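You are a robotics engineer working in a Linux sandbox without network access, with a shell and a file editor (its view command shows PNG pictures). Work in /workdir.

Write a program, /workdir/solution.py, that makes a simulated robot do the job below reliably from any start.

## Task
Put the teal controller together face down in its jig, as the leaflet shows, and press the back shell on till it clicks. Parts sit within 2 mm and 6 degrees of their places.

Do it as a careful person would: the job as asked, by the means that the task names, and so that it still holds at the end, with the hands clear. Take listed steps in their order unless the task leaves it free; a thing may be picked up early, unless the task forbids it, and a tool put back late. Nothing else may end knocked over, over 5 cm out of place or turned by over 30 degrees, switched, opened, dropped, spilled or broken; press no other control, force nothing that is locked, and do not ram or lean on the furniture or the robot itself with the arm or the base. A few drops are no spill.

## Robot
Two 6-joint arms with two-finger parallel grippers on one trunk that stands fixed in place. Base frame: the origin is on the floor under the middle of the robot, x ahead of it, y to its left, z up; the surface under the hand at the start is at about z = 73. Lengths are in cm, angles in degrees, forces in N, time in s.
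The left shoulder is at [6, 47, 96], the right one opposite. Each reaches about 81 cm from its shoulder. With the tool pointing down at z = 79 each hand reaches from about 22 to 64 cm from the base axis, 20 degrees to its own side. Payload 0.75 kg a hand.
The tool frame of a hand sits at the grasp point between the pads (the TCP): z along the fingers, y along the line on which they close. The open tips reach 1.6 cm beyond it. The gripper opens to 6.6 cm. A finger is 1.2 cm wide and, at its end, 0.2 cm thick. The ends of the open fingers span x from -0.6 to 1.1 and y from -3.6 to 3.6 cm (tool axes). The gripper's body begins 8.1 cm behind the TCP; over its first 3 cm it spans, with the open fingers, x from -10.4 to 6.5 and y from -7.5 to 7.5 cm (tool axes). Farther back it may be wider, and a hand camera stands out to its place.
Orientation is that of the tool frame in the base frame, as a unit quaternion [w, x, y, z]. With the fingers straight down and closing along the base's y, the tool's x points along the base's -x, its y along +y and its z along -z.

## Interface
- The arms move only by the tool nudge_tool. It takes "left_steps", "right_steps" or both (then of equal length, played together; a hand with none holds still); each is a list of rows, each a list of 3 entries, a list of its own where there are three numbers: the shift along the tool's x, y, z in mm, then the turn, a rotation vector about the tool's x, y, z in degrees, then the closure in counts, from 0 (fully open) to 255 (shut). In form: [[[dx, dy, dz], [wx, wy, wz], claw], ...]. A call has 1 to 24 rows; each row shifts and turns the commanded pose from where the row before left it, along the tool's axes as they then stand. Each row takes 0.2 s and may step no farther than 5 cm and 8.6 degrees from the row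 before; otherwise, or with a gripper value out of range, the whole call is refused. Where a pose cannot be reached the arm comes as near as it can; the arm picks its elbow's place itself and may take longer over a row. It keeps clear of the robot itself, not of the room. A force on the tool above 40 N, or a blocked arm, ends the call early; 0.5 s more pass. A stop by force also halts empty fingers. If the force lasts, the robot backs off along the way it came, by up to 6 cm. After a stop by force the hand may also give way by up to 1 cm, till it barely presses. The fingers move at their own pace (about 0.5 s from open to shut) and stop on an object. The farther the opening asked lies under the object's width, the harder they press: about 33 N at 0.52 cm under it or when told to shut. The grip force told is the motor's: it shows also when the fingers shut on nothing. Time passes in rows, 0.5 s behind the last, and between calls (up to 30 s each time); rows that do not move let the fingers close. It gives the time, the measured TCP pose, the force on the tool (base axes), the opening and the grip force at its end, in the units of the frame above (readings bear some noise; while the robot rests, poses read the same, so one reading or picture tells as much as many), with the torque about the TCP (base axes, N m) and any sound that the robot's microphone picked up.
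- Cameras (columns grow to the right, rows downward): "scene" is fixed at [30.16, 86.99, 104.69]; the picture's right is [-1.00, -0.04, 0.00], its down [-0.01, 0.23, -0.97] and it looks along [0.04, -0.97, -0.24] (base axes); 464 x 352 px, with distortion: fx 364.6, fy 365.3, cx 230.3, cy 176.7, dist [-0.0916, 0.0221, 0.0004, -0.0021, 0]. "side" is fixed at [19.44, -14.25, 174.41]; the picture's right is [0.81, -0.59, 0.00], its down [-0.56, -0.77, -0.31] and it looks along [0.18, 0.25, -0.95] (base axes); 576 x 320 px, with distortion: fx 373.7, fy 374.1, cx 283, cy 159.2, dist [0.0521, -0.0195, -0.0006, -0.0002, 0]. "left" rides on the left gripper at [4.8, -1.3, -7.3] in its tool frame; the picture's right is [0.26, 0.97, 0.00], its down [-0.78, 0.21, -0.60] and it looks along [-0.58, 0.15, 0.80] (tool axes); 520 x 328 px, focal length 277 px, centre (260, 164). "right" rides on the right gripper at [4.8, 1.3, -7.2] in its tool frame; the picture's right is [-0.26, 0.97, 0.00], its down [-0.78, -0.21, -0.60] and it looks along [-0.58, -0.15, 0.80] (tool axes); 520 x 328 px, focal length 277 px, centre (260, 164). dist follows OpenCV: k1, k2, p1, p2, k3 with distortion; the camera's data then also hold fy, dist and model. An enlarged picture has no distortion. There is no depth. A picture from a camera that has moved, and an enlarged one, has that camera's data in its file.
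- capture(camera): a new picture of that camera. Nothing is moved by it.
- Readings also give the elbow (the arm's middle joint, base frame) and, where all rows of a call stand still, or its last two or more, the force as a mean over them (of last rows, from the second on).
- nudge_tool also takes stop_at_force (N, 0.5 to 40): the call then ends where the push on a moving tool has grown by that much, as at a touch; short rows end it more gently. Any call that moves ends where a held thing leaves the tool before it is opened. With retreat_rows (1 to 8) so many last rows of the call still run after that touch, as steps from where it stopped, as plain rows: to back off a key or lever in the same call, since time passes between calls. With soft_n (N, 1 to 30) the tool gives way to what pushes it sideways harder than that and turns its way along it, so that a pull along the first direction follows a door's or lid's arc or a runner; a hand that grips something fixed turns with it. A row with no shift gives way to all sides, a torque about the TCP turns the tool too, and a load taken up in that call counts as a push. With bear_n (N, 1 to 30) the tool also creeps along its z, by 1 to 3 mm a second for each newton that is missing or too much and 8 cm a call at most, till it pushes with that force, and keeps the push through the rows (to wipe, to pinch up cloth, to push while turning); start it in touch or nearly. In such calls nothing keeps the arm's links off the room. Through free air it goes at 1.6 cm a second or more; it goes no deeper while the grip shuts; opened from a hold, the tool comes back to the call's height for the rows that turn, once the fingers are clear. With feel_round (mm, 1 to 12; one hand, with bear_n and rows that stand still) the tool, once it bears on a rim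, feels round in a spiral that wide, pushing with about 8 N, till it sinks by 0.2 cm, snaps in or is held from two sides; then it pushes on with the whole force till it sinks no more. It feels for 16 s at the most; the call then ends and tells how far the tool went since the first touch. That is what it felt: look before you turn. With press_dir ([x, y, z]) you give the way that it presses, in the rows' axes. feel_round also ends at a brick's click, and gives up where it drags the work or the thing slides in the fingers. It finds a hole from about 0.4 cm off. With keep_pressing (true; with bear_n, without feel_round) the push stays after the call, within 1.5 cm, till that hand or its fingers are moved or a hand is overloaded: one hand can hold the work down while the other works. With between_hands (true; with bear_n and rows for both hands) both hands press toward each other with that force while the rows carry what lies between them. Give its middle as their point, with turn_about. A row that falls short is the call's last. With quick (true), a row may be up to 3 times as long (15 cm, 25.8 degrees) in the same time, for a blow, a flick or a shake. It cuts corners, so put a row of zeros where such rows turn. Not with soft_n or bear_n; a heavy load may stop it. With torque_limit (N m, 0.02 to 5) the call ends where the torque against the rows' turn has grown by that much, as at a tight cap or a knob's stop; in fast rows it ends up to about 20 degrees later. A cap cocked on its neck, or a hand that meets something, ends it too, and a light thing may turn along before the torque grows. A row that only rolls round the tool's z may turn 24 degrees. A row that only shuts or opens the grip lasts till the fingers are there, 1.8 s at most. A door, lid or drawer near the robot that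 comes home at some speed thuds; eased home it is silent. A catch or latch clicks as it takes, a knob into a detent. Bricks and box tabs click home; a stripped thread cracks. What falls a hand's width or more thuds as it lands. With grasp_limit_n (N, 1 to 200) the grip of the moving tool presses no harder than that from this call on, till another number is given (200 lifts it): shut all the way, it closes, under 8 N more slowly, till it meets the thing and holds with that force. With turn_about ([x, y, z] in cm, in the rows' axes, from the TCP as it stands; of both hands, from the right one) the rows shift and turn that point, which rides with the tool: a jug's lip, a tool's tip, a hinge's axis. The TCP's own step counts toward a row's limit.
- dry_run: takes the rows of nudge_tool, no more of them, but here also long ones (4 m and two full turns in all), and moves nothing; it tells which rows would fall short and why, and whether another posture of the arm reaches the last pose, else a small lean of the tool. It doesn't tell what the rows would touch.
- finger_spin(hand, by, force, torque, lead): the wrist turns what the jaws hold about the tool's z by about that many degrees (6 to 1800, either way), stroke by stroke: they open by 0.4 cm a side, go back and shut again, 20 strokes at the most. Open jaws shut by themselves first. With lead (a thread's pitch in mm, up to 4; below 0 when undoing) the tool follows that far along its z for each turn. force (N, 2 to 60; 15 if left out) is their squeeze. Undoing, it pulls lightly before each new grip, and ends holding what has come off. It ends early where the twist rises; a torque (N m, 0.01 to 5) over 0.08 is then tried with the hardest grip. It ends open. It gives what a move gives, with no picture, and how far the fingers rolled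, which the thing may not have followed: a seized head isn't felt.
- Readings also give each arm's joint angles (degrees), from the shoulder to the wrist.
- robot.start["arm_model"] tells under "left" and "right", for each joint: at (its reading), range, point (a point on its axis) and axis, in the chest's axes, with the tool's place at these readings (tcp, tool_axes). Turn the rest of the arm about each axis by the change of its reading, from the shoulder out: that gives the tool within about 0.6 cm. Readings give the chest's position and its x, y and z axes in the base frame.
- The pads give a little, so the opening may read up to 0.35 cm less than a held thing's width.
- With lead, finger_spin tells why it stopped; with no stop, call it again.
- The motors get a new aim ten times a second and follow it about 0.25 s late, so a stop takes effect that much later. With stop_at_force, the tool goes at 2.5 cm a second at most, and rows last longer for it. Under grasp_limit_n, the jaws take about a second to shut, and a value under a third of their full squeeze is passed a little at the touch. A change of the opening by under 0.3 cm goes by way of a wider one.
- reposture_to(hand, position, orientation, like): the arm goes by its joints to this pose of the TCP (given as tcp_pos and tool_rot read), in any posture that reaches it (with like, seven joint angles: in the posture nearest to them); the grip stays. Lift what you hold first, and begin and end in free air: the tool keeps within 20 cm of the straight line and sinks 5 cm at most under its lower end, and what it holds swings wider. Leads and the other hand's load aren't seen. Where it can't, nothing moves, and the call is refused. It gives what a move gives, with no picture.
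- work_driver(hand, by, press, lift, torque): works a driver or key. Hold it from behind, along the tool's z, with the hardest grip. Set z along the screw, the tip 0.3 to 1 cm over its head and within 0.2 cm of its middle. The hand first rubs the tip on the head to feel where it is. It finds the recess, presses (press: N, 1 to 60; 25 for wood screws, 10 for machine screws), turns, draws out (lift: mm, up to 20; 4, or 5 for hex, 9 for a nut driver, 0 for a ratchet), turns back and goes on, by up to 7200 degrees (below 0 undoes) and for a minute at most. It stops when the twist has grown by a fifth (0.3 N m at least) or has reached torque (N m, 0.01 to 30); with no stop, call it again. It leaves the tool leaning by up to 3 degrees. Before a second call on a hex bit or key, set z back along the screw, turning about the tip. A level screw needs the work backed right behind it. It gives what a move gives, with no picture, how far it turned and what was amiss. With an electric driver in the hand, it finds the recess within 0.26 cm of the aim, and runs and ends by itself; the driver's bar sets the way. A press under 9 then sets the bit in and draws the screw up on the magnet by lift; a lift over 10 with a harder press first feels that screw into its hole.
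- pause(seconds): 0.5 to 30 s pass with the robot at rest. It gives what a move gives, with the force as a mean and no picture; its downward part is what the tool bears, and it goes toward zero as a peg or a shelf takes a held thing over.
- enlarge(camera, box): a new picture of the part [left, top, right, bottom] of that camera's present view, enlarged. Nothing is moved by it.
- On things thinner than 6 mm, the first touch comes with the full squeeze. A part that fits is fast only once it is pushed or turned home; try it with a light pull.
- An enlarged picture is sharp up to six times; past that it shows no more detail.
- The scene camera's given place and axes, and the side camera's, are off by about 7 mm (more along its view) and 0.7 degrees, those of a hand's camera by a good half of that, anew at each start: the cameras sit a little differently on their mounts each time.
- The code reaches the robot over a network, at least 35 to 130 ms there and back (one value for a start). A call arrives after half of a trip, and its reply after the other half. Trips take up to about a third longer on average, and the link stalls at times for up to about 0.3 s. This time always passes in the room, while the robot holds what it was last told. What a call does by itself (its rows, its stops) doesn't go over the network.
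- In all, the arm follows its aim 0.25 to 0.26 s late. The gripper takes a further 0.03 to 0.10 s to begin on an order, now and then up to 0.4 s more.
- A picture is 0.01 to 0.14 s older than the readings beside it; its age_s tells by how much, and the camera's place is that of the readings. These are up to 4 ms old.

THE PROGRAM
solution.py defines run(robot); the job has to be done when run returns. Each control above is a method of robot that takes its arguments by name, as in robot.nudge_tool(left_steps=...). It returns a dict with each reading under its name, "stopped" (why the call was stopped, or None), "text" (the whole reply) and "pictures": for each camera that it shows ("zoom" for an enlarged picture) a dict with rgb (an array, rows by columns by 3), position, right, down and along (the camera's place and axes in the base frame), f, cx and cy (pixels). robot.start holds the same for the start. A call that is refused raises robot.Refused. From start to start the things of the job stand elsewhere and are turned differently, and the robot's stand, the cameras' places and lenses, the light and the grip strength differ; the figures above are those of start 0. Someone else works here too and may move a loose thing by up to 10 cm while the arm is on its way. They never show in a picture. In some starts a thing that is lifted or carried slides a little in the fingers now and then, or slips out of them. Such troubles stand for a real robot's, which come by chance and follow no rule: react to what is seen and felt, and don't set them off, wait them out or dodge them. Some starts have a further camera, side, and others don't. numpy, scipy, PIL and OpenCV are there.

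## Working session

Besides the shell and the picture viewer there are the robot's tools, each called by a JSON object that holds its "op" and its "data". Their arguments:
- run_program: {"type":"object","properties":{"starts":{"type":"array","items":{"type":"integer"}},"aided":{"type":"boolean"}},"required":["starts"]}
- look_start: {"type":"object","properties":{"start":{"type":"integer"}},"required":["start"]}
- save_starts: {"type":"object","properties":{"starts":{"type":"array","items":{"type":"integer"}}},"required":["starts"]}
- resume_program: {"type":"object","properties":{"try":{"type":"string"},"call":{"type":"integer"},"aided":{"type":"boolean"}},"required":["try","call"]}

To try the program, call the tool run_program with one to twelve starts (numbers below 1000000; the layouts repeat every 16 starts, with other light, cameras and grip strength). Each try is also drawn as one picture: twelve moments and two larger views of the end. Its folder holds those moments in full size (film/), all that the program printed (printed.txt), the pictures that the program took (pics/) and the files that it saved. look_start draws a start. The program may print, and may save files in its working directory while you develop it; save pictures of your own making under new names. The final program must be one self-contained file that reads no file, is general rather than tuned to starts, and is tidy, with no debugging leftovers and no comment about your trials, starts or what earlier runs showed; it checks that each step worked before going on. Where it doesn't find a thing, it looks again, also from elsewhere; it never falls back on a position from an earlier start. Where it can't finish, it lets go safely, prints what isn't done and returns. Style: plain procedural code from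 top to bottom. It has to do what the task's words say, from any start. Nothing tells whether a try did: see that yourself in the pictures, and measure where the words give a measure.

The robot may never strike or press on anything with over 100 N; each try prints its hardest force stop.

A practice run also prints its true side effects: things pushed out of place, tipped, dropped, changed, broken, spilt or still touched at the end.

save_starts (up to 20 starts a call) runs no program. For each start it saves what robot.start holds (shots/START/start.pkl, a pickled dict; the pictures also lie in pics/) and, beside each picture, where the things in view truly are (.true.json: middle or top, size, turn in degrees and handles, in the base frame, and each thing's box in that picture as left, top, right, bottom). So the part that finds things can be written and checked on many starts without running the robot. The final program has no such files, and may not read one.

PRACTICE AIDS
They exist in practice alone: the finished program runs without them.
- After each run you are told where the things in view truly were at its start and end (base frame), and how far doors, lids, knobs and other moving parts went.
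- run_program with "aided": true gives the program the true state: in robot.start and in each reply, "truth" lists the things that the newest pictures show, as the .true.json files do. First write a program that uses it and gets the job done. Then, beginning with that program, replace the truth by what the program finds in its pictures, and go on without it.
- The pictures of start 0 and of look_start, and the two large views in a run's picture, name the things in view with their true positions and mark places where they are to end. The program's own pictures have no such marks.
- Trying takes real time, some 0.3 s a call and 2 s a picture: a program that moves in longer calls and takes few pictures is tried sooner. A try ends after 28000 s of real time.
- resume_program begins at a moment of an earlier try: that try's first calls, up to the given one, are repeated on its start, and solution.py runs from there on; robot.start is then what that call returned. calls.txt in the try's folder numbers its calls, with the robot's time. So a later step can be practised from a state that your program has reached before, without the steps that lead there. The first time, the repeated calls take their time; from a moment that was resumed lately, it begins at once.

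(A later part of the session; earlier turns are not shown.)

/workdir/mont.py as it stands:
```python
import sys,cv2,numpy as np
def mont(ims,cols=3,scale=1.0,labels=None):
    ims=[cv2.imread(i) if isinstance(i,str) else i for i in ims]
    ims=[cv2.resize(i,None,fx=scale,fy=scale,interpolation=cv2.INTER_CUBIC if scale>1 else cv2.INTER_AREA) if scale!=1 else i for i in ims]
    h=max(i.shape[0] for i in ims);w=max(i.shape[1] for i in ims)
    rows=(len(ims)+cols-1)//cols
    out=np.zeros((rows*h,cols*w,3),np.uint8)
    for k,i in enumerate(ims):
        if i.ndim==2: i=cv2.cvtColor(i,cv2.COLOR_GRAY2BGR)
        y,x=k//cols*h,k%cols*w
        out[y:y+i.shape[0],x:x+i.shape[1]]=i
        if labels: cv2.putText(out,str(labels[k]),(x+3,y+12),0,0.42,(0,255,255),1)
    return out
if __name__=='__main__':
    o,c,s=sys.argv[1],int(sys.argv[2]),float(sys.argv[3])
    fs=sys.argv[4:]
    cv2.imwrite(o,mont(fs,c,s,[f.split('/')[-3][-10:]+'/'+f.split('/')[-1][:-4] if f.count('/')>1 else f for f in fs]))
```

View /workdir/v/a.png

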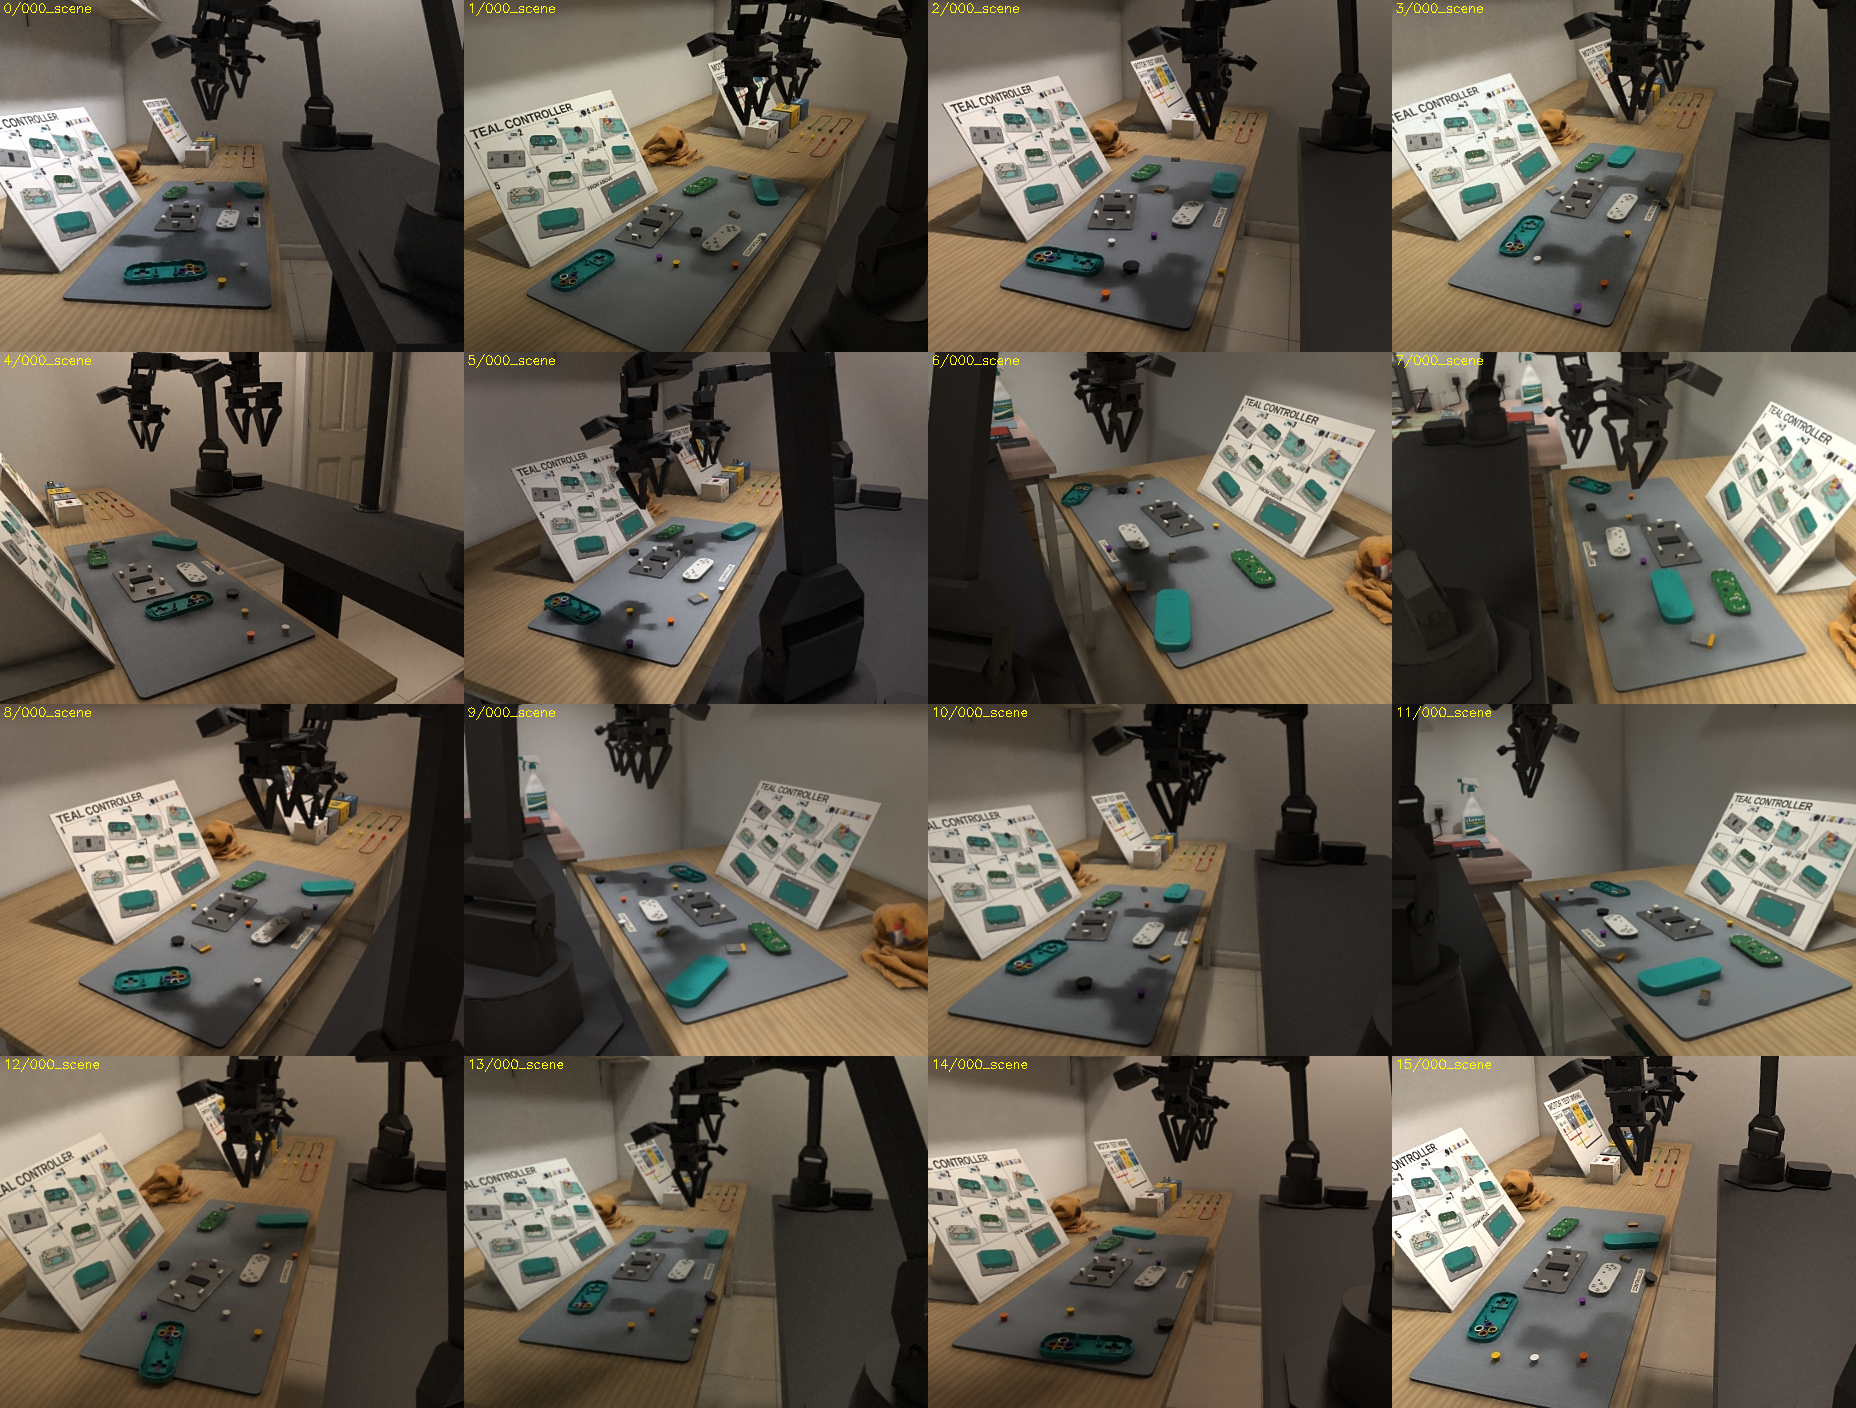

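```bash
cd /workdir; cat > solution.py <<'EOF'
import numpy as np, time, os, sys
from scipy.spatial.transform import Rotation as Rot
def rot(q): return Rot.from_quat([q[1],q[2],q[3],q[0]]).as_matrix()
def run(robot):
    print(os.getcwd(), os.path.exists('/workdir/mont.py'), [a for a in dir(robot) if not a.startswith('_')])
    r=robot.start
    def show(r,h='left'):
        print(r['time_s'],r[h+'_tcp_pos'],r[h+'_tool_rot'],r[h+'_ft_force'],r[h+'_joint angles'],r[h+'_opening'],r['stopped'],list(r['pictures']))
    show(r)
    t=time.time()
    r=robot.nudge_tool(left_steps=[[[0,0,0],[0,0,0],0]]*2); show(r); print(r['text']); print(time.time()-t)
    r=robot.nudge_tool(left_steps=[[[0,0,0],[0,0,0],0]]*2); show(r)
    for d in ([0,0,20],[0,0,0],[0,0,20],[0,0,-20],[0,0,-20],[20,0,0],[-20,0,0],[0,20,0],[0,-20,0]):
        t=time.time()
        r=robot.nudge_tool(left_steps=[[d,[0,0,0],0]]); print(d,time.time()-t); show(r)
    for k in range(8):
        r=robot.nudge_tool(left_steps=[[[1,0,0],[0,0,0],0]]); show(r)
    for k in range(8):
        r=robot.nudge_tool(left_steps=[[[-1,0,0],[0,0,0],0]]); show(r)
    r=robot.dry_run(left_steps=[[[-300,0,0],[0,0,0],0],[[-300,0,0],[0,0,0],0]]); print(r)
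    r=robot.pause(seconds=1); print(r['text'])
    t=time.time()
    r=robot.capture(camera='left'); print(time.time()-t, r['text'],r.keys())
    t=time.time()
    r=robot.enlarge(camera='left',box=[100,100,300,300]); print(time.time()-t, r['text'],{k:v for k,v in r['pictures']['zoom'].items() if k!='rgb'},r['pictures']['zoom']['rgb'].shape)
EOF
```

```text
(no output)
```

{"op": "run_program", "data": {"starts": [0]}}

```text
start 0: the program ran to its end; ended at 24 s after 31 calls; force stops 0; side effects: none; picture: runs/003_start0/film.png
truly, at the start (base frame, cm): controller jig middle [47.0, 4.0, 74.5], turned -90.0 degrees; front shell middle [44.4, 31.7, 74.5], turned 12.0 degrees; orange pad button middle [35.9, -4.3, 74.2], turned -67.0 degrees; white pad button middle [31.4, 29.3, 74.2], turned 97.0 degrees; purple pad button middle [28.7, -2.8, 74.2], turned 150.0 degrees; yellow pad button middle [34.7, 34.8, 74.2], turned -3.0 degrees; direction key middle [29.8, 6.6, 74.2], turned 160.0 degrees; rubber key sheet middle [35.5, 6.0, 74.7], turned -94.0 degrees; main board middle [52.5, -15.5, 74.8], turned -97.0 degrees; pouch battery middle [47.5, -29.1, 74.0], turned 110.0 degrees; vibration motor middle [42.6, -21.5, 74.1], turned 112.0 degrees; back shell middle [31.0, -19.7, 74.5], turned -66.0 degrees; project mat middle [43.0, 4.0, 73.7], turned -90.0 degrees; controller leaflet middle [71.7, 10.6, 86.3], turned -93.0 degrees
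truly, at the end (base frame, cm): controller jig middle [47.0, 4.0, 74.5], turned -90.0 degrees; front shell middle [44.4, 31.7, 74.5], turned 12.0 degrees; orange pad button middle [35.9, -4.3, 74.2], turned -67.0 degrees; white pad button middle [31.4, 29.3, 74.2], turned 97.0 degrees; purple pad button middle [28.7, -2.8, 74.2], turned 150.0 degrees; yellow pad button middle [34.7, 34.8, 74.2], turned -3.0 degrees; direction key middle [29.8, 6.6, 74.2], turned 160.0 degrees; rubber key sheet middle [35.5, 6.0, 74.7], turned -94.0 degrees; main board middle [52.5, -15.5, 74.8], turned -97.0 degrees; pouch battery middle [47.5, -29.1, 74.0], turned 110.0 degrees; vibration motor middle [42.6, -21.5, 74.1], turned 112.0 degrees; back shell middle [31.0, -19.7, 74.5], turned -66.0 degrees; project mat middle [43.0, 4.0, 73.7], turned -90.0 degrees; controller leaflet middle [71.7, 10.6, 86.3], turned -93.0 degrees
8] [-0.008, 0.002, 1.0, 0.008] [1.8, -1.7, 0.4] [43.5, 15.3, 0.0, 81.4, 0.0, 84.5, 43.2] 6.61 None []
17.2 [37.2, 17.39, 99.88] [-0.008, 0.002, 1.0, 0.007] [0.3, -0.7, 0.0] [43.5, 15.3, 0.0, 81.4, 0.0, 84.5, 43.2] 6.61 None []
18.0 [37.2, 17.39, 99.89] [-0.008, 0.002, 1.0, 0.007] [-2.2, 1.8, -0.3] [43.5, 15.3, 0.0, 81.4, 0.0, 84.5, 43.2] 6.61 None []
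18.8 [37.28, 17.45, 99.92] [-0.008, 0.002, 1.0, 0.007] [-3.2, 2.5, -2.2] [43.4, 15.3, 0.0, 81.4, 0.0, 84.5, 43.1] 6.61 None []
19.6 [37.36, 17.39, 100.04] [-0.006, 0.003, 1.0, 0.005] [-4.9, 4.0, -2.9] [43.3, 15.3, 0.0, 81.1, 0.0, 84.5, 43.0] 6.61 None []
20.4 [37.5, 17.45, 100.13] [-0.005, 0.002, 1.0, 0.004] [-4.9, 4.2, -2.4] [43.2, 15.3, 0.0, 81.0, 0.0, 84.5, 42.9] 6.61 None []
21.1 [37.63, 17.44, 100.21] [-0.004, 0.002, 1.0, 0.003] [-5.3, 5.4, -2.7] [43.0, 15.3, 0.0, 80.8, 0.0, 84.6, 42.8] 6.61 None []
21.9 [37.74, 17.5, 100.15] [-0.004, 0.002, 1.0, 0.003] [-5.9, 4.5, -1.9] [42.9, 15.5, 0.0, 80.6, 0.0, 84.6, 42.7] 6.61 None []
{'stopped': None, 'text': 'left hand would fall short: row 1, 2 (row 1: the arm is stretched; short by 15.3 cm and 0.0 degrees; no clear posture reaches the last pose from here)', 'left hand would fall short': 'row 1, 2 (row 1: the arm is stretched; short by 15.3 cm and 0.0 degrees; no clear posture reaches the last pose from here)', 'pictures': {}}
time_s: 23.6
left_tcp_pos: [37.76, 17.49, 100.17]
left_tool_rot: [-0.004, 0.002, 1.0, 0.003]
left_ft_force: [-5.6, 4.6, -2.1]
left_mean force: [-5.2, 4.39, -2.11]
left_wrist_torque: [-0.11, -0.19, 0.02]
left_opening: 6.61
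left_finger_force: 0.0
left_joint angles: [42.9, 15.5, 0.0, 80.6, 0.0, 84.6, 42.7]
left_elbow: [16.09, 37.59, 123.29]
right_tcp_pos: [33.86, -9.81, 103.4]
right_tool_rot: [-0.004, -0.003, 1.0, -0.007]
right_ft_force: [1.1, 0.8, 0.6]
right_mean force: [1.1, 0.99, 0.52]
right_wrist_torque: [0.02, 0.09, 0.03]
right_opening: 6.61
right_finger_force: 0.1
right_joint angles: [53.2, 22.3, 0.0, 64.2, -0.1, 94.5, 52.8]
right_elbow: [16.11, -33.51, 121.5]
chest position: [0.01, -0.0, 95.99]
chest axes: [[1.0, 0.0, 0.0], [0.0, 1.0, 0.0], [0.0, 0.0, 1.0]]
0.7355656623840332 taken dict_keys(['stopped', 'text', 'taken', 'pictures'])
0.5853176116943359 1.64 times; it has an f, cx and cy of its own {'position': array([ 32.85,  16.1 , 107.42]), 'right': array([-0.2533,  0.9673,  0.0088]), 'down': array([0.781 , 0.1991, 0.592 ]), 'along': array([ 0.5708,  0.1569, -0.806 ]), 'f': 453.7, 'cx': 358.4, 'cy': 105.0, 'age_s': 0.05} (328, 520, 3)
```

```bash
cd /workdir; d=$(ls -d runs/* | tail -1); cat $d/printed.txt | cut -c1-900; ls $d/pics | wc -l
```

```text
/workdir/runs/003_start0 True ['Refused', 'start']
0.0 [37.93, 17.4, 100.05] [-0.005, 0.002, 1.0, 0.005] [-0.1, -0.3, 0.3] [42.8, 16.1, 0.0, 80.0, 0.0, 84.8, 42.6] 6.61 None ['scene', 'right', 'left', 'side']
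1.0 [37.95, 17.38, 100.05] [-0.005, 0.002, 1.0, 0.005] [1.6, -1.9, 1.2] [42.8, 16.1, 0.0, 80.0, 0.0, 84.8, 42.6] 6.61 None []
time_s: 1.0
left_tcp_pos: [37.95, 17.38, 100.05]
left_tool_rot: [-0.005, 0.002, 1.0, 0.005]
left_ft_force: [1.6, -1.9, 1.2]
left_mean force: [1.71, -1.81, 1.63]
left_wrist_torque: [0.13, 0.11, 0.0]
left_opening: 6.61
left_finger_force: 0.0
left_joint angles: [42.8, 16.1, 0.0, 80.0, 0.0, 84.8, 42.6]
left_elbow: [16.31, 37.52, 123.21]
right_tcp_pos: [33.88, -9.78, 103.42]
right_tool_rot: [-0.004, -0.003, 1.0, -0.007]
right_ft_force: [3.4, 5.1, 2.2]
right_mean force: [2.89, 3.88, 2.2]
right_wrist_torque: [-0.12, 0.18, 0.01]
right_opening: 6.61
right_finger_force: 0.0
right_joint angles: [53.2, 22.4, 0.0, 63.9, 0.0, 94.7, 52.8]
right_elbow: [16.09, -33.41, 121.49]
left joints allow a turn about the tool's z of: [210.0, -130.0]
chest position: [0.01, -0.0, 95.99]
chest axes: [[1.0, 0.0, 0.0], [0.0, 1.0, 0.0], [0.0, 0.0, 1.0]]
0.7136280536651611
2.0 [37.95, 17.39, 100.04] [-0.005, 0.002, 1.0, 0.005] [1.6, -1.9, 2.0] [42.8, 16.0, 0.0, 80.0, 0.0, 84.7, 42.6] 6.61 None []
[0, 0, 20] 0.5977795124053955
2.8 [37.91, 17.41, 98.43] [-0.003, 0.002, 1.0, 0.003] [1.5, -2.6, 1.6] [42.9, 16.1, 0.0, 83.1, 0.0, 81.3, 42.6] 6.61 None []
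[0, 0, 0] 0.5678870677947998
3.6 [37.9, 17.41, 98.42] [-0.003, 0.002, 1.0, 0.003] [-0.8, 0.4, 0.3] [42.9, 16.1, 0.0, 83.1, 0.0, 81.3, 42.6] 6.61 None []
[0, 0, 20] 0.6030473709106445
4.4 [37.99, 17.32, 96.75] [-0.002, 0.002, 1.0, 0.002] [1.4, -0.7, 2.1] [42.9, 16.8, 0.0, 85.3, 0.0, 78.2, 42.6] 6.61 None []
[0, 0, -20] 0.6314592361450195
5.2 [37.88, 17.43, 97.74] [-0.008, 0.002, 1.0, 0.007] [-2.8, 2.6, -2.5] [42.9, 16.8, 0.0, 83.4, 0.0, 81.1, 42.6] 6.61 None []
[0, 0, -20] 1.3158416748046875
6.0 [37.88, 17.41, 99.27] [-0.011, 0.001, 1.0, 0.011] [-0.2, -0.3, -3.2] [42.9, 16.8, 0.0, 80.5, 0.0, 84.6, 42.6] 6.61 None []
[20, 0, 0] 0.5895700454711914
6.8 [36.06, 17.27, 99.58] [-0.01, 0.003, 1.0, 0.011] [6.1, -7.3, 1.5] [44.7, 14.2, 0.0, 83.6, 0.0, 83.9, 44.3] 6.61 None []
[-20, 0, 0] 0.5938608646392822
7.6 [37.6, 17.48, 100.21] [-0.004, 0.001, 1.0, 0.004] [-4.3, 4.6, -3.2] [43.0, 15.3, 0.0, 80.8, 0.0, 84.6, 42.9] 6.61 None []
[0, 20, 0] 0.6116046905517578
8.4 [37.96, 19.26, 99.56] [-0.011, 0.001, 1.0, 0.01] [6.1, -6.4, 0.5] [41.0, 14.3, 0.0, 83.4, 0.0, 84.0, 40.9] 6.61 None []
[0, -20, 0] 0.5981402397155762
9.2 [37.65, 17.54, 100.19] [-0.004, 0.003, 1.0, 0.004] [-4.1, 4.5, -2.3] [42.9, 15.3, 0.0, 80.9, 0.0, 84.5, 42.6] 6.61 None []
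10.0 [37.67, 17.52, 100.2] [-0.004, 0.003, 1.0, 0.004] [-5.6, 5.5, -1.9] [42.9, 15.3, 0.0, 80.8, 0.0, 84.5, 42.6] 6.61 None []
10.8 [37.68, 17.51, 100.21] [-0.004, 0.002, 1.0, 0.004] [-3.6, 2.3, -1.1] [42.9, 15.3, 0.0, 80.8, 0.0, 84.6, 42.7] 6.61 None []
11.6 [37.67, 17.5, 100.21] [-0.004, 0.001, 1.0, 0.004] [-1.5, 0.7, 0.5] [43.0, 15.3, 0.0, 80.8, 0.0, 84.6, 42.8] 6.61 None []
12.4 [37.61, 17.45, 100.19] [-0.004, 0.002, 1.0, 0.004] [1.8, -1.0, 0.9] [43.1, 15.3, 0.0, 80.8, 0.0, 84.6, 42.9] 6.61 None []
13.2 [37.56, 17.45, 100.14] [-0.004, 0.002, 1.0, 0.004] [2.3, -2.0, 1.9] [43.1, 15.3, 0.0, 80.9, 0.0, 84.6, 42.9] 6.61 None []
14.0 [37.41, 17.43, 100.01] [-0.006, 0.002, 1.0, 0.006] [3.4, -4.0, 1.2] [43.3, 15.3, 0.0, 81.1, 0.0, 84.6, 43.0] 6.61 None []
14.8 [37.36, 17.44, 99.97] [-0.007, 0.002, 1.0, 0.006] [4.7, -3.3, 2.3] [43.3, 15.3, 0.0, 81.2, 0.0, 84.5, 43.1] 6.61 None []
15.6 [37.21, 17.4, 99.88] [-0.008, 0.002, 1.0, 0.008] [4.6, -4.1, 1.0] [43.5, 15.3, 0.0, 81.4, 0.0, 84.5, 43.2] 6.61 None []
16.4 [37.2, 17.39, 99.88] [-0.008, 0.002, 1.0, 0.008] [1.8, -1.7, 0.4] [43.5, 15.3, 0.0, 81.4, 0.0, 84.5, 43.2] 6.61 None []
17.2 [37.2, 17.39, 99.88] [-0.008, 0.002, 1.0, 0.007] [0.3, -0.7, 0.0] [43.5, 15.3, 0.0, 81.4, 0.0, 84.5, 43.2] 6.61 None []
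18.0 [37.2, 17.39, 99.89] [-0.008, 0.002, 1.0, 0.007] [-2.2, 1.8, -0.3] [43.5, 15.3, 0.0, 81.4, 0.0, 84.5, 43.2] 6.61 None []
18.8 [37.28, 17.45, 99.92] [-0.008, 0.002, 1.0, 0.007] [-3.2, 2.5, -2.2] [43.4, 15.3, 0.0, 81.4, 0.0, 84.5, 43.1] 6.61 None []
19.6 [37.36, 17.39, 100.04] [-0.006, 0.003, 1.0, 0.005] [-4.9, 4.0, -2.9] [43.3, 15.3, 0.0, 81.1, 0.0, 84.5, 43.0] 6.61 None []
20.4 [37.5, 17.45, 100.13] [-0.005, 0.002, 1.0, 0.004] [-4.9, 4.2, -2.4] [43.2, 15.3, 0.0, 81.0, 0.0, 84.5, 42.9] 6.61 None []
21.1 [37.63, 17.44, 100.21] [-0.004, 0.002, 1.0, 0.003] [-5.3, 5.4, -2.7] [43.0, 15.3, 0.0, 80.8, 0.0, 84.6, 42.8] 6.61 None []
21.9 [37.74, 17.5, 100.15] [-0.004, 0.002, 1.0, 0.003] [-5.9, 4.5, -1.9] [42.9, 15.5, 0.0, 80.6, 0.0, 84.6, 42.7] 6.61 None []
{'stopped': None, 'text': 'left hand would fall short: row 1, 2 (row 1: the arm is stretched; short by 15.3 cm and 0.0 degrees; no clear posture reaches the last pose from here)', 'left hand would fall short': 'row 1, 2 (row 1: the arm is stretched; short by 15.3 cm and 0.0 degrees; no clear posture reaches the last pose from here)', 'pictures': {}}
time_s: 23.6
left_tcp_pos: [37.76, 17.49, 100.17]
left_tool_rot: [-0.004, 0.002, 1.0, 0.003]
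left_ft_force: [-5.6, 4.6, -2.1]
left_mean force: [-5.2, 4.39, -2.11]
left_wrist_torque: [-0.11, -0.19, 0.02]
left_opening: 6.61
left_finger_force: 0.0
left_joint angles: [42.9, 15.5, 0.0, 80.6, 0.0, 84.6, 42.7]
left_elbow: [16.09, 37.59, 123.29]
right_tcp_pos: [33.86, -9.81, 103.4]
right_tool_rot: [-0.004, -0.003, 1.0, -0.007]
right_ft_force: [1.1, 0.8, 0.6]
right_mean force: [1.1, 0.99, 0.52]
right_wrist_torque: [0.02, 0.09, 0.03]
right_opening: 6.61
right_finger_force: 0.1
right_joint angles: [53.2, 22.3, 0.0, 64.2, -0.1, 94.5, 52.8]
right_elbow: [16.11, -33.51, 121.5]
chest position: [0.01, -0.0, 95.99]
chest axes: [[1.0, 0.0, 0.0], [0.0, 1.0, 0.0], [0.0, 0.0, 1.0]]
0.7355656623840332 taken dict_keys(['stopped', 'text', 'taken', 'pictures'])
0.5853176116943359 1.64 times; it has an f, cx and cy of its own {'position': array([ 32.85,  16.1 , 107.42]), 'right': array([-0.2533,  0.9673,  0.0088]), 'down': array([0.781 , 0.1991, 0.592 ]), 'along': array([ 0.5708,  0.1569, -0.806 ]), 'f': 453.7, 'cx': 358.4, 'cy': 105.0, 'age_s': 0.05} (328, 520, 3)
12
```

```bash
cd /workdir; cat > dev.py <<'EOF'
import numpy as np, time, os, sys, pickle, cv2
from scipy.spatial.transform import Rotation as Rot
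def rot(q): return Rot.from_quat([q[1],q[2],q[3],q[0]]).as_matrix()
def rv(v): return Rot.from_rotvec(np.radians(v)).as_matrix()
def vr(R): return np.degrees(Rot.from_matrix(R).as_rotvec())
DOWN=np.diag([-1.,1,-1])
def down(yaw,pitch=0): return rv([0,0,yaw])@rv([0,-pitch,0])@DOWN
class Dev:
    def __init__(s,robot):
        s.robot=robot; s.r=robot.start; s.n=0; s.log=[]
        s.cmd={h:[np.array(s.r[h+'_tcp_pos'],float),rot(s.r[h+'_tool_rot'])] for h in('left','right')}
        s.claw={'left':0,'right':0}
        s.T={t['name']:t for t in s.r.get('truth',[])}
    def pose(s,h): return np.array(s.r[h+'_tcp_pos'],float),rot(s.r[h+'_tool_rot'])
    def rows(s,h,way,**kw):
        p,R=s.cmd[h]; rows=[]
        for q,Q,c in way:
            rows.append([(R.T@(q-p)*10).tolist(),vr(R.T@Q).tolist(),int(c)]); p,R=q,Q
        for k in range(0,len(rows),24):
            s.r=s.robot.nudge_tool(**{h+'_steps':rows[k:k+24]},**kw)
            if s.r['stopped']: print('STOP',s.r['stopped']); s.cmd[h]=list(s.pose(h)); return s.r
        s.cmd[h]=[np.array(p),R]; s.claw[h]=c
        return s.r
    def go(s,h,p=None,R=None,claw=None,step=4.0,**kw):
        p0,R0=s.cmd[h]
        p=p0 if p is None else np.array(p,float); R=R0 if R is None else R
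        claw=s.claw[h] if claw is None else claw
        w=vr(R0.T@R); n=int(max(1,np.ceil(np.linalg.norm(p-p0)/step),np.ceil(np.linalg.norm(w)/8)))
        return s.rows(h,[(p0+(p-p0)*k/n,R0@rv(w*k/n),claw) for k in range(1,n+1)],**kw)
    def keep(s,name,pic,r,box=None):
        d=dict(pic); d['name']=name; d['read']={k:v for k,v in s.r.items() if k not in('pictures','text','truth','arm_model')}; d['truth']=r.get('truth'); d['box']=box
        pickle.dump(d,open(name+'.pkl','wb')); cv2.imwrite(name+'.png',pic['rgb'][...,::-1]); return d
    def cap(s,cam,name):
        r=s.robot.capture(camera=cam); return s.keep(name,r['pictures'][cam],r)
    def zoom(s,cam,box,name):
        r=s.robot.enlarge(camera=cam,box=[int(round(b)) for b in box]); return s.keep(name,r['pictures']['zoom'],r,box)
def proj(pic,P):
    d=np.asarray(P,float)-pic['position']; z=d@pic['along']
    return np.stack([pic['cx']+pic['f']*(d@pic['right'])/z,pic['cy']+pic['f']*(d@pic['down'])/z],-1)
EOF
cat > solution.py <<'EOF'
import sys; sys.path.insert(0,'/workdir')
from dev import *
def run(robot):
    D=Dev(robot); T=D.T
    D.go('right',[30,-35,103])
    D.go('left',[48,12,100],down(0,55))
    D.cap('left','leaf0')
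    D.go('left',[50,10,104],down(0,70))
    D.cap('left','leaf1')
    for i in range(4):
        for j in range(2):
            D.zoom('left',[90+i*85,j*70,90+i*85+130,j*70+82],f'leaf1_{i}{j}')
    D.go('left',[42,10,98],down(0,0))
    for h,names in (('left',['front shell','white pad button','direction key','rubber key sheet','controller jig']),('right',['controller jig','main board','pouch battery','vibration motor','back shell'])):
        for n in names:
            c=np.array(T[n]['centre']); big=T[n]['size'][0]>5
            for k,(yaw,pitch,dx,dz) in enumerate([(0,-15,0,9 if big else 4),(0,20,4,6 if big else 3)]):
                R=down(yaw,pitch)
                D.go(h,c+[dx+(3 if k==0 else 0),0,dz],R)
                p=D.cap(h,f'{h}_{n.replace(" ","_")}_{k}')
                u=proj(p,c); w=260 if big else 120
                x0=np.clip(u[0]-w/2,0,520-w); y0=np.clip(u[1]-w*.315,0,328-w*.63)
                D.zoom(h,[x0,y0,x0+w,y0+w*.63],f'{h}_{n.replace(" ","_")}_{k}z')
            D.go(h,[c[0],c[1],88],down(0))
        if h=='left': D.go(h,[30,35,100])
EOF
```

```text
(no output)
```

{"op": "run_program", "data": {"starts": [0], "aided": true}}

```text
start 0: the program ran to its end; ended at 61 s after 85 calls; force stops 0; side effects: none; picture: runs/004_start0/film.png
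truly, at the start (base frame, cm): controller jig middle [47.0, 4.0, 74.5], turned -90.0 degrees; front shell middle [44.4, 31.7, 74.5], turned 12.0 degrees; orange pad button middle [35.9, -4.3, 74.2], turned -67.0 degrees; white pad button middle [31.4, 29.3, 74.2], turned 97.0 degrees; purple pad button middle [28.7, -2.8, 74.2], turned 150.0 degrees; yellow pad button middle [34.7, 34.8, 74.2], turned -3.0 degrees; direction key middle [29.8, 6.6, 74.2], turned 160.0 degrees; rubber key sheet middle [35.5, 6.0, 74.7], turned -94.0 degrees; main board middle [52.5, -15.5, 74.8], turned -97.0 degrees; pouch battery middle [47.5, -29.1, 74.0], turned 110.0 degrees; vibration motor middle [42.6, -21.5, 74.1], turned 112.0 degrees; back shell middle [31.0, -19.7, 74.5], turned -66.0 degrees; project mat middle [43.0, 4.0, 73.7], turned -90.0 degrees; controller leaflet middle [71.7, 10.6, 86.3], turned -93.0 degrees
truly, at the end (base frame, cm): controller jig middle [47.0, 4.0, 74.5], turned -90.0 degrees; front shell middle [44.4, 31.7, 74.5], turned 12.0 degrees; white pad button middle [31.4, 29.3, 74.2], turned 97.0 degrees; purple pad button middle [28.7, -2.8, 74.2], turned 150.0 degrees; yellow pad button middle [34.7, 34.8, 74.2], turned -3.0 degrees; direction key middle [29.8, 6.6, 74.2], turned 160.0 degrees; rubber key sheet middle [35.6, 6.0, 74.7], turned -91.0 degrees; main board middle [52.5, -15.5, 74.8], turned -97.0 degrees; pouch battery middle [47.5, -29.1, 74.0], turned 110.0 degrees; vibration motor middle [42.6, -21.5, 74.1], turned 112.0 degrees; back shell middle [31.0, -19.7, 74.5], turned -66.0 degrees; project mat middle [43.0, 4.0, 73.7], turned -90.0 degrees
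```

```bash
cd /workdir; d=$(ls -d runs/* | tail -1); cat $d/printed.txt | cut -c1-900; ls $d; python3 mont.py v/a.png 3 1 $d/leaf*.png;  python3 mont.py v/b.png 4 0.9 $d/left_*.png; python3 mont.py v/c.png 4 0.9 $d/right_*.png
```

```text
calls.txt
film
film.png
leaf0.pkl
leaf0.png
leaf1.pkl
leaf1.png
leaf1_00.pkl
leaf1_00.png
leaf1_01.pkl
leaf1_01.png
leaf1_10.pkl
leaf1_10.png
leaf1_11.pkl
leaf1_11.png
leaf1_20.pkl
leaf1_20.png
leaf1_21.pkl
leaf1_21.png
leaf1_30.pkl
leaf1_30.png
leaf1_31.pkl
leaf1_31.png
left_controller_jig_0.pkl
left_controller_jig_0.png
left_controller_jig_0z.pkl
left_controller_jig_0z.png
left_controller_jig_1.pkl
left_controller_jig_1.png
left_controller_jig_1z.pkl
left_controller_jig_1z.png
left_direction_key_0.pkl
left_direction_key_0.png
left_direction_key_0z.pkl
left_direction_key_0z.png
left_direction_key_1.pkl
left_direction_key_1.png
left_direction_key_1z.pkl
left_direction_key_1z.png
left_front_shell_0.pkl
left_front_shell_0.png
left_front_shell_0z.pkl
left_front_shell_0z.png
left_front_shell_1.pkl
left_front_shell_1.png
left_front_shell_1z.pkl
left_front_shell_1z.png
left_rubber_key_sheet_0.pkl
left_rubber_key_sheet_0.png
left_rubber_key_sheet_0z.pkl
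left_rubber_key_sheet_0z.png
left_rubber_key_sheet_1.pkl
left_rubber_key_sheet_1.png
left_rubber_key_sheet_1z.pkl
left_rubber_key_sheet_1z.png
left_white_pad_button_0.pkl
left_white_pad_button_0.png
left_white_pad_button_0z.pkl
left_white_pad_button_0z.png
left_white_pad_button_1.pkl
left_white_pad_button_1.png
left_white_pad_button_1z.pkl
left_white_pad_button_1z.png
pics
printed.txt
right_back_shell_0.pkl
right_back_shell_0.png
right_back_shell_0z.pkl
right_back_shell_0z.png
right_back_shell_1.pkl
right_back_shell_1.png
right_back_shell_1z.pkl
right_back_shell_1z.png
right_controller_jig_0.pkl
right_controller_jig_0.png
right_controller_jig_0z.pkl
right_controller_jig_0z.png
right_controller_jig_1.pkl
right_controller_jig_1.png
right_controller_jig_1z.pkl
right_controller_jig_1z.png
right_main_board_0.pkl
right_main_board_0.png
right_main_board_0z.pkl
right_main_board_0z.png
right_main_board_1.pkl
right_main_board_1.png
right_main_board_1z.pkl
right_main_board_1z.png
right_pouch_battery_0.pkl
right_pouch_battery_0.png
right_pouch_battery_0z.pkl
right_pouch_battery_0z.png
right_pouch_battery_1.pkl
right_pouch_battery_1.png
right_pouch_battery_1z.pkl
right_pouch_battery_1z.png
right_vibration_motor_0.pkl
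right_vibration_motor_0.png
right_vibration_motor_0z.pkl
right_vibration_motor_0z.png
right_vibration_motor_1.pkl
right_vibration_motor_1.png
right_vibration_motor_1z.pkl
right_vibration_motor_1z.png
solution.py
```

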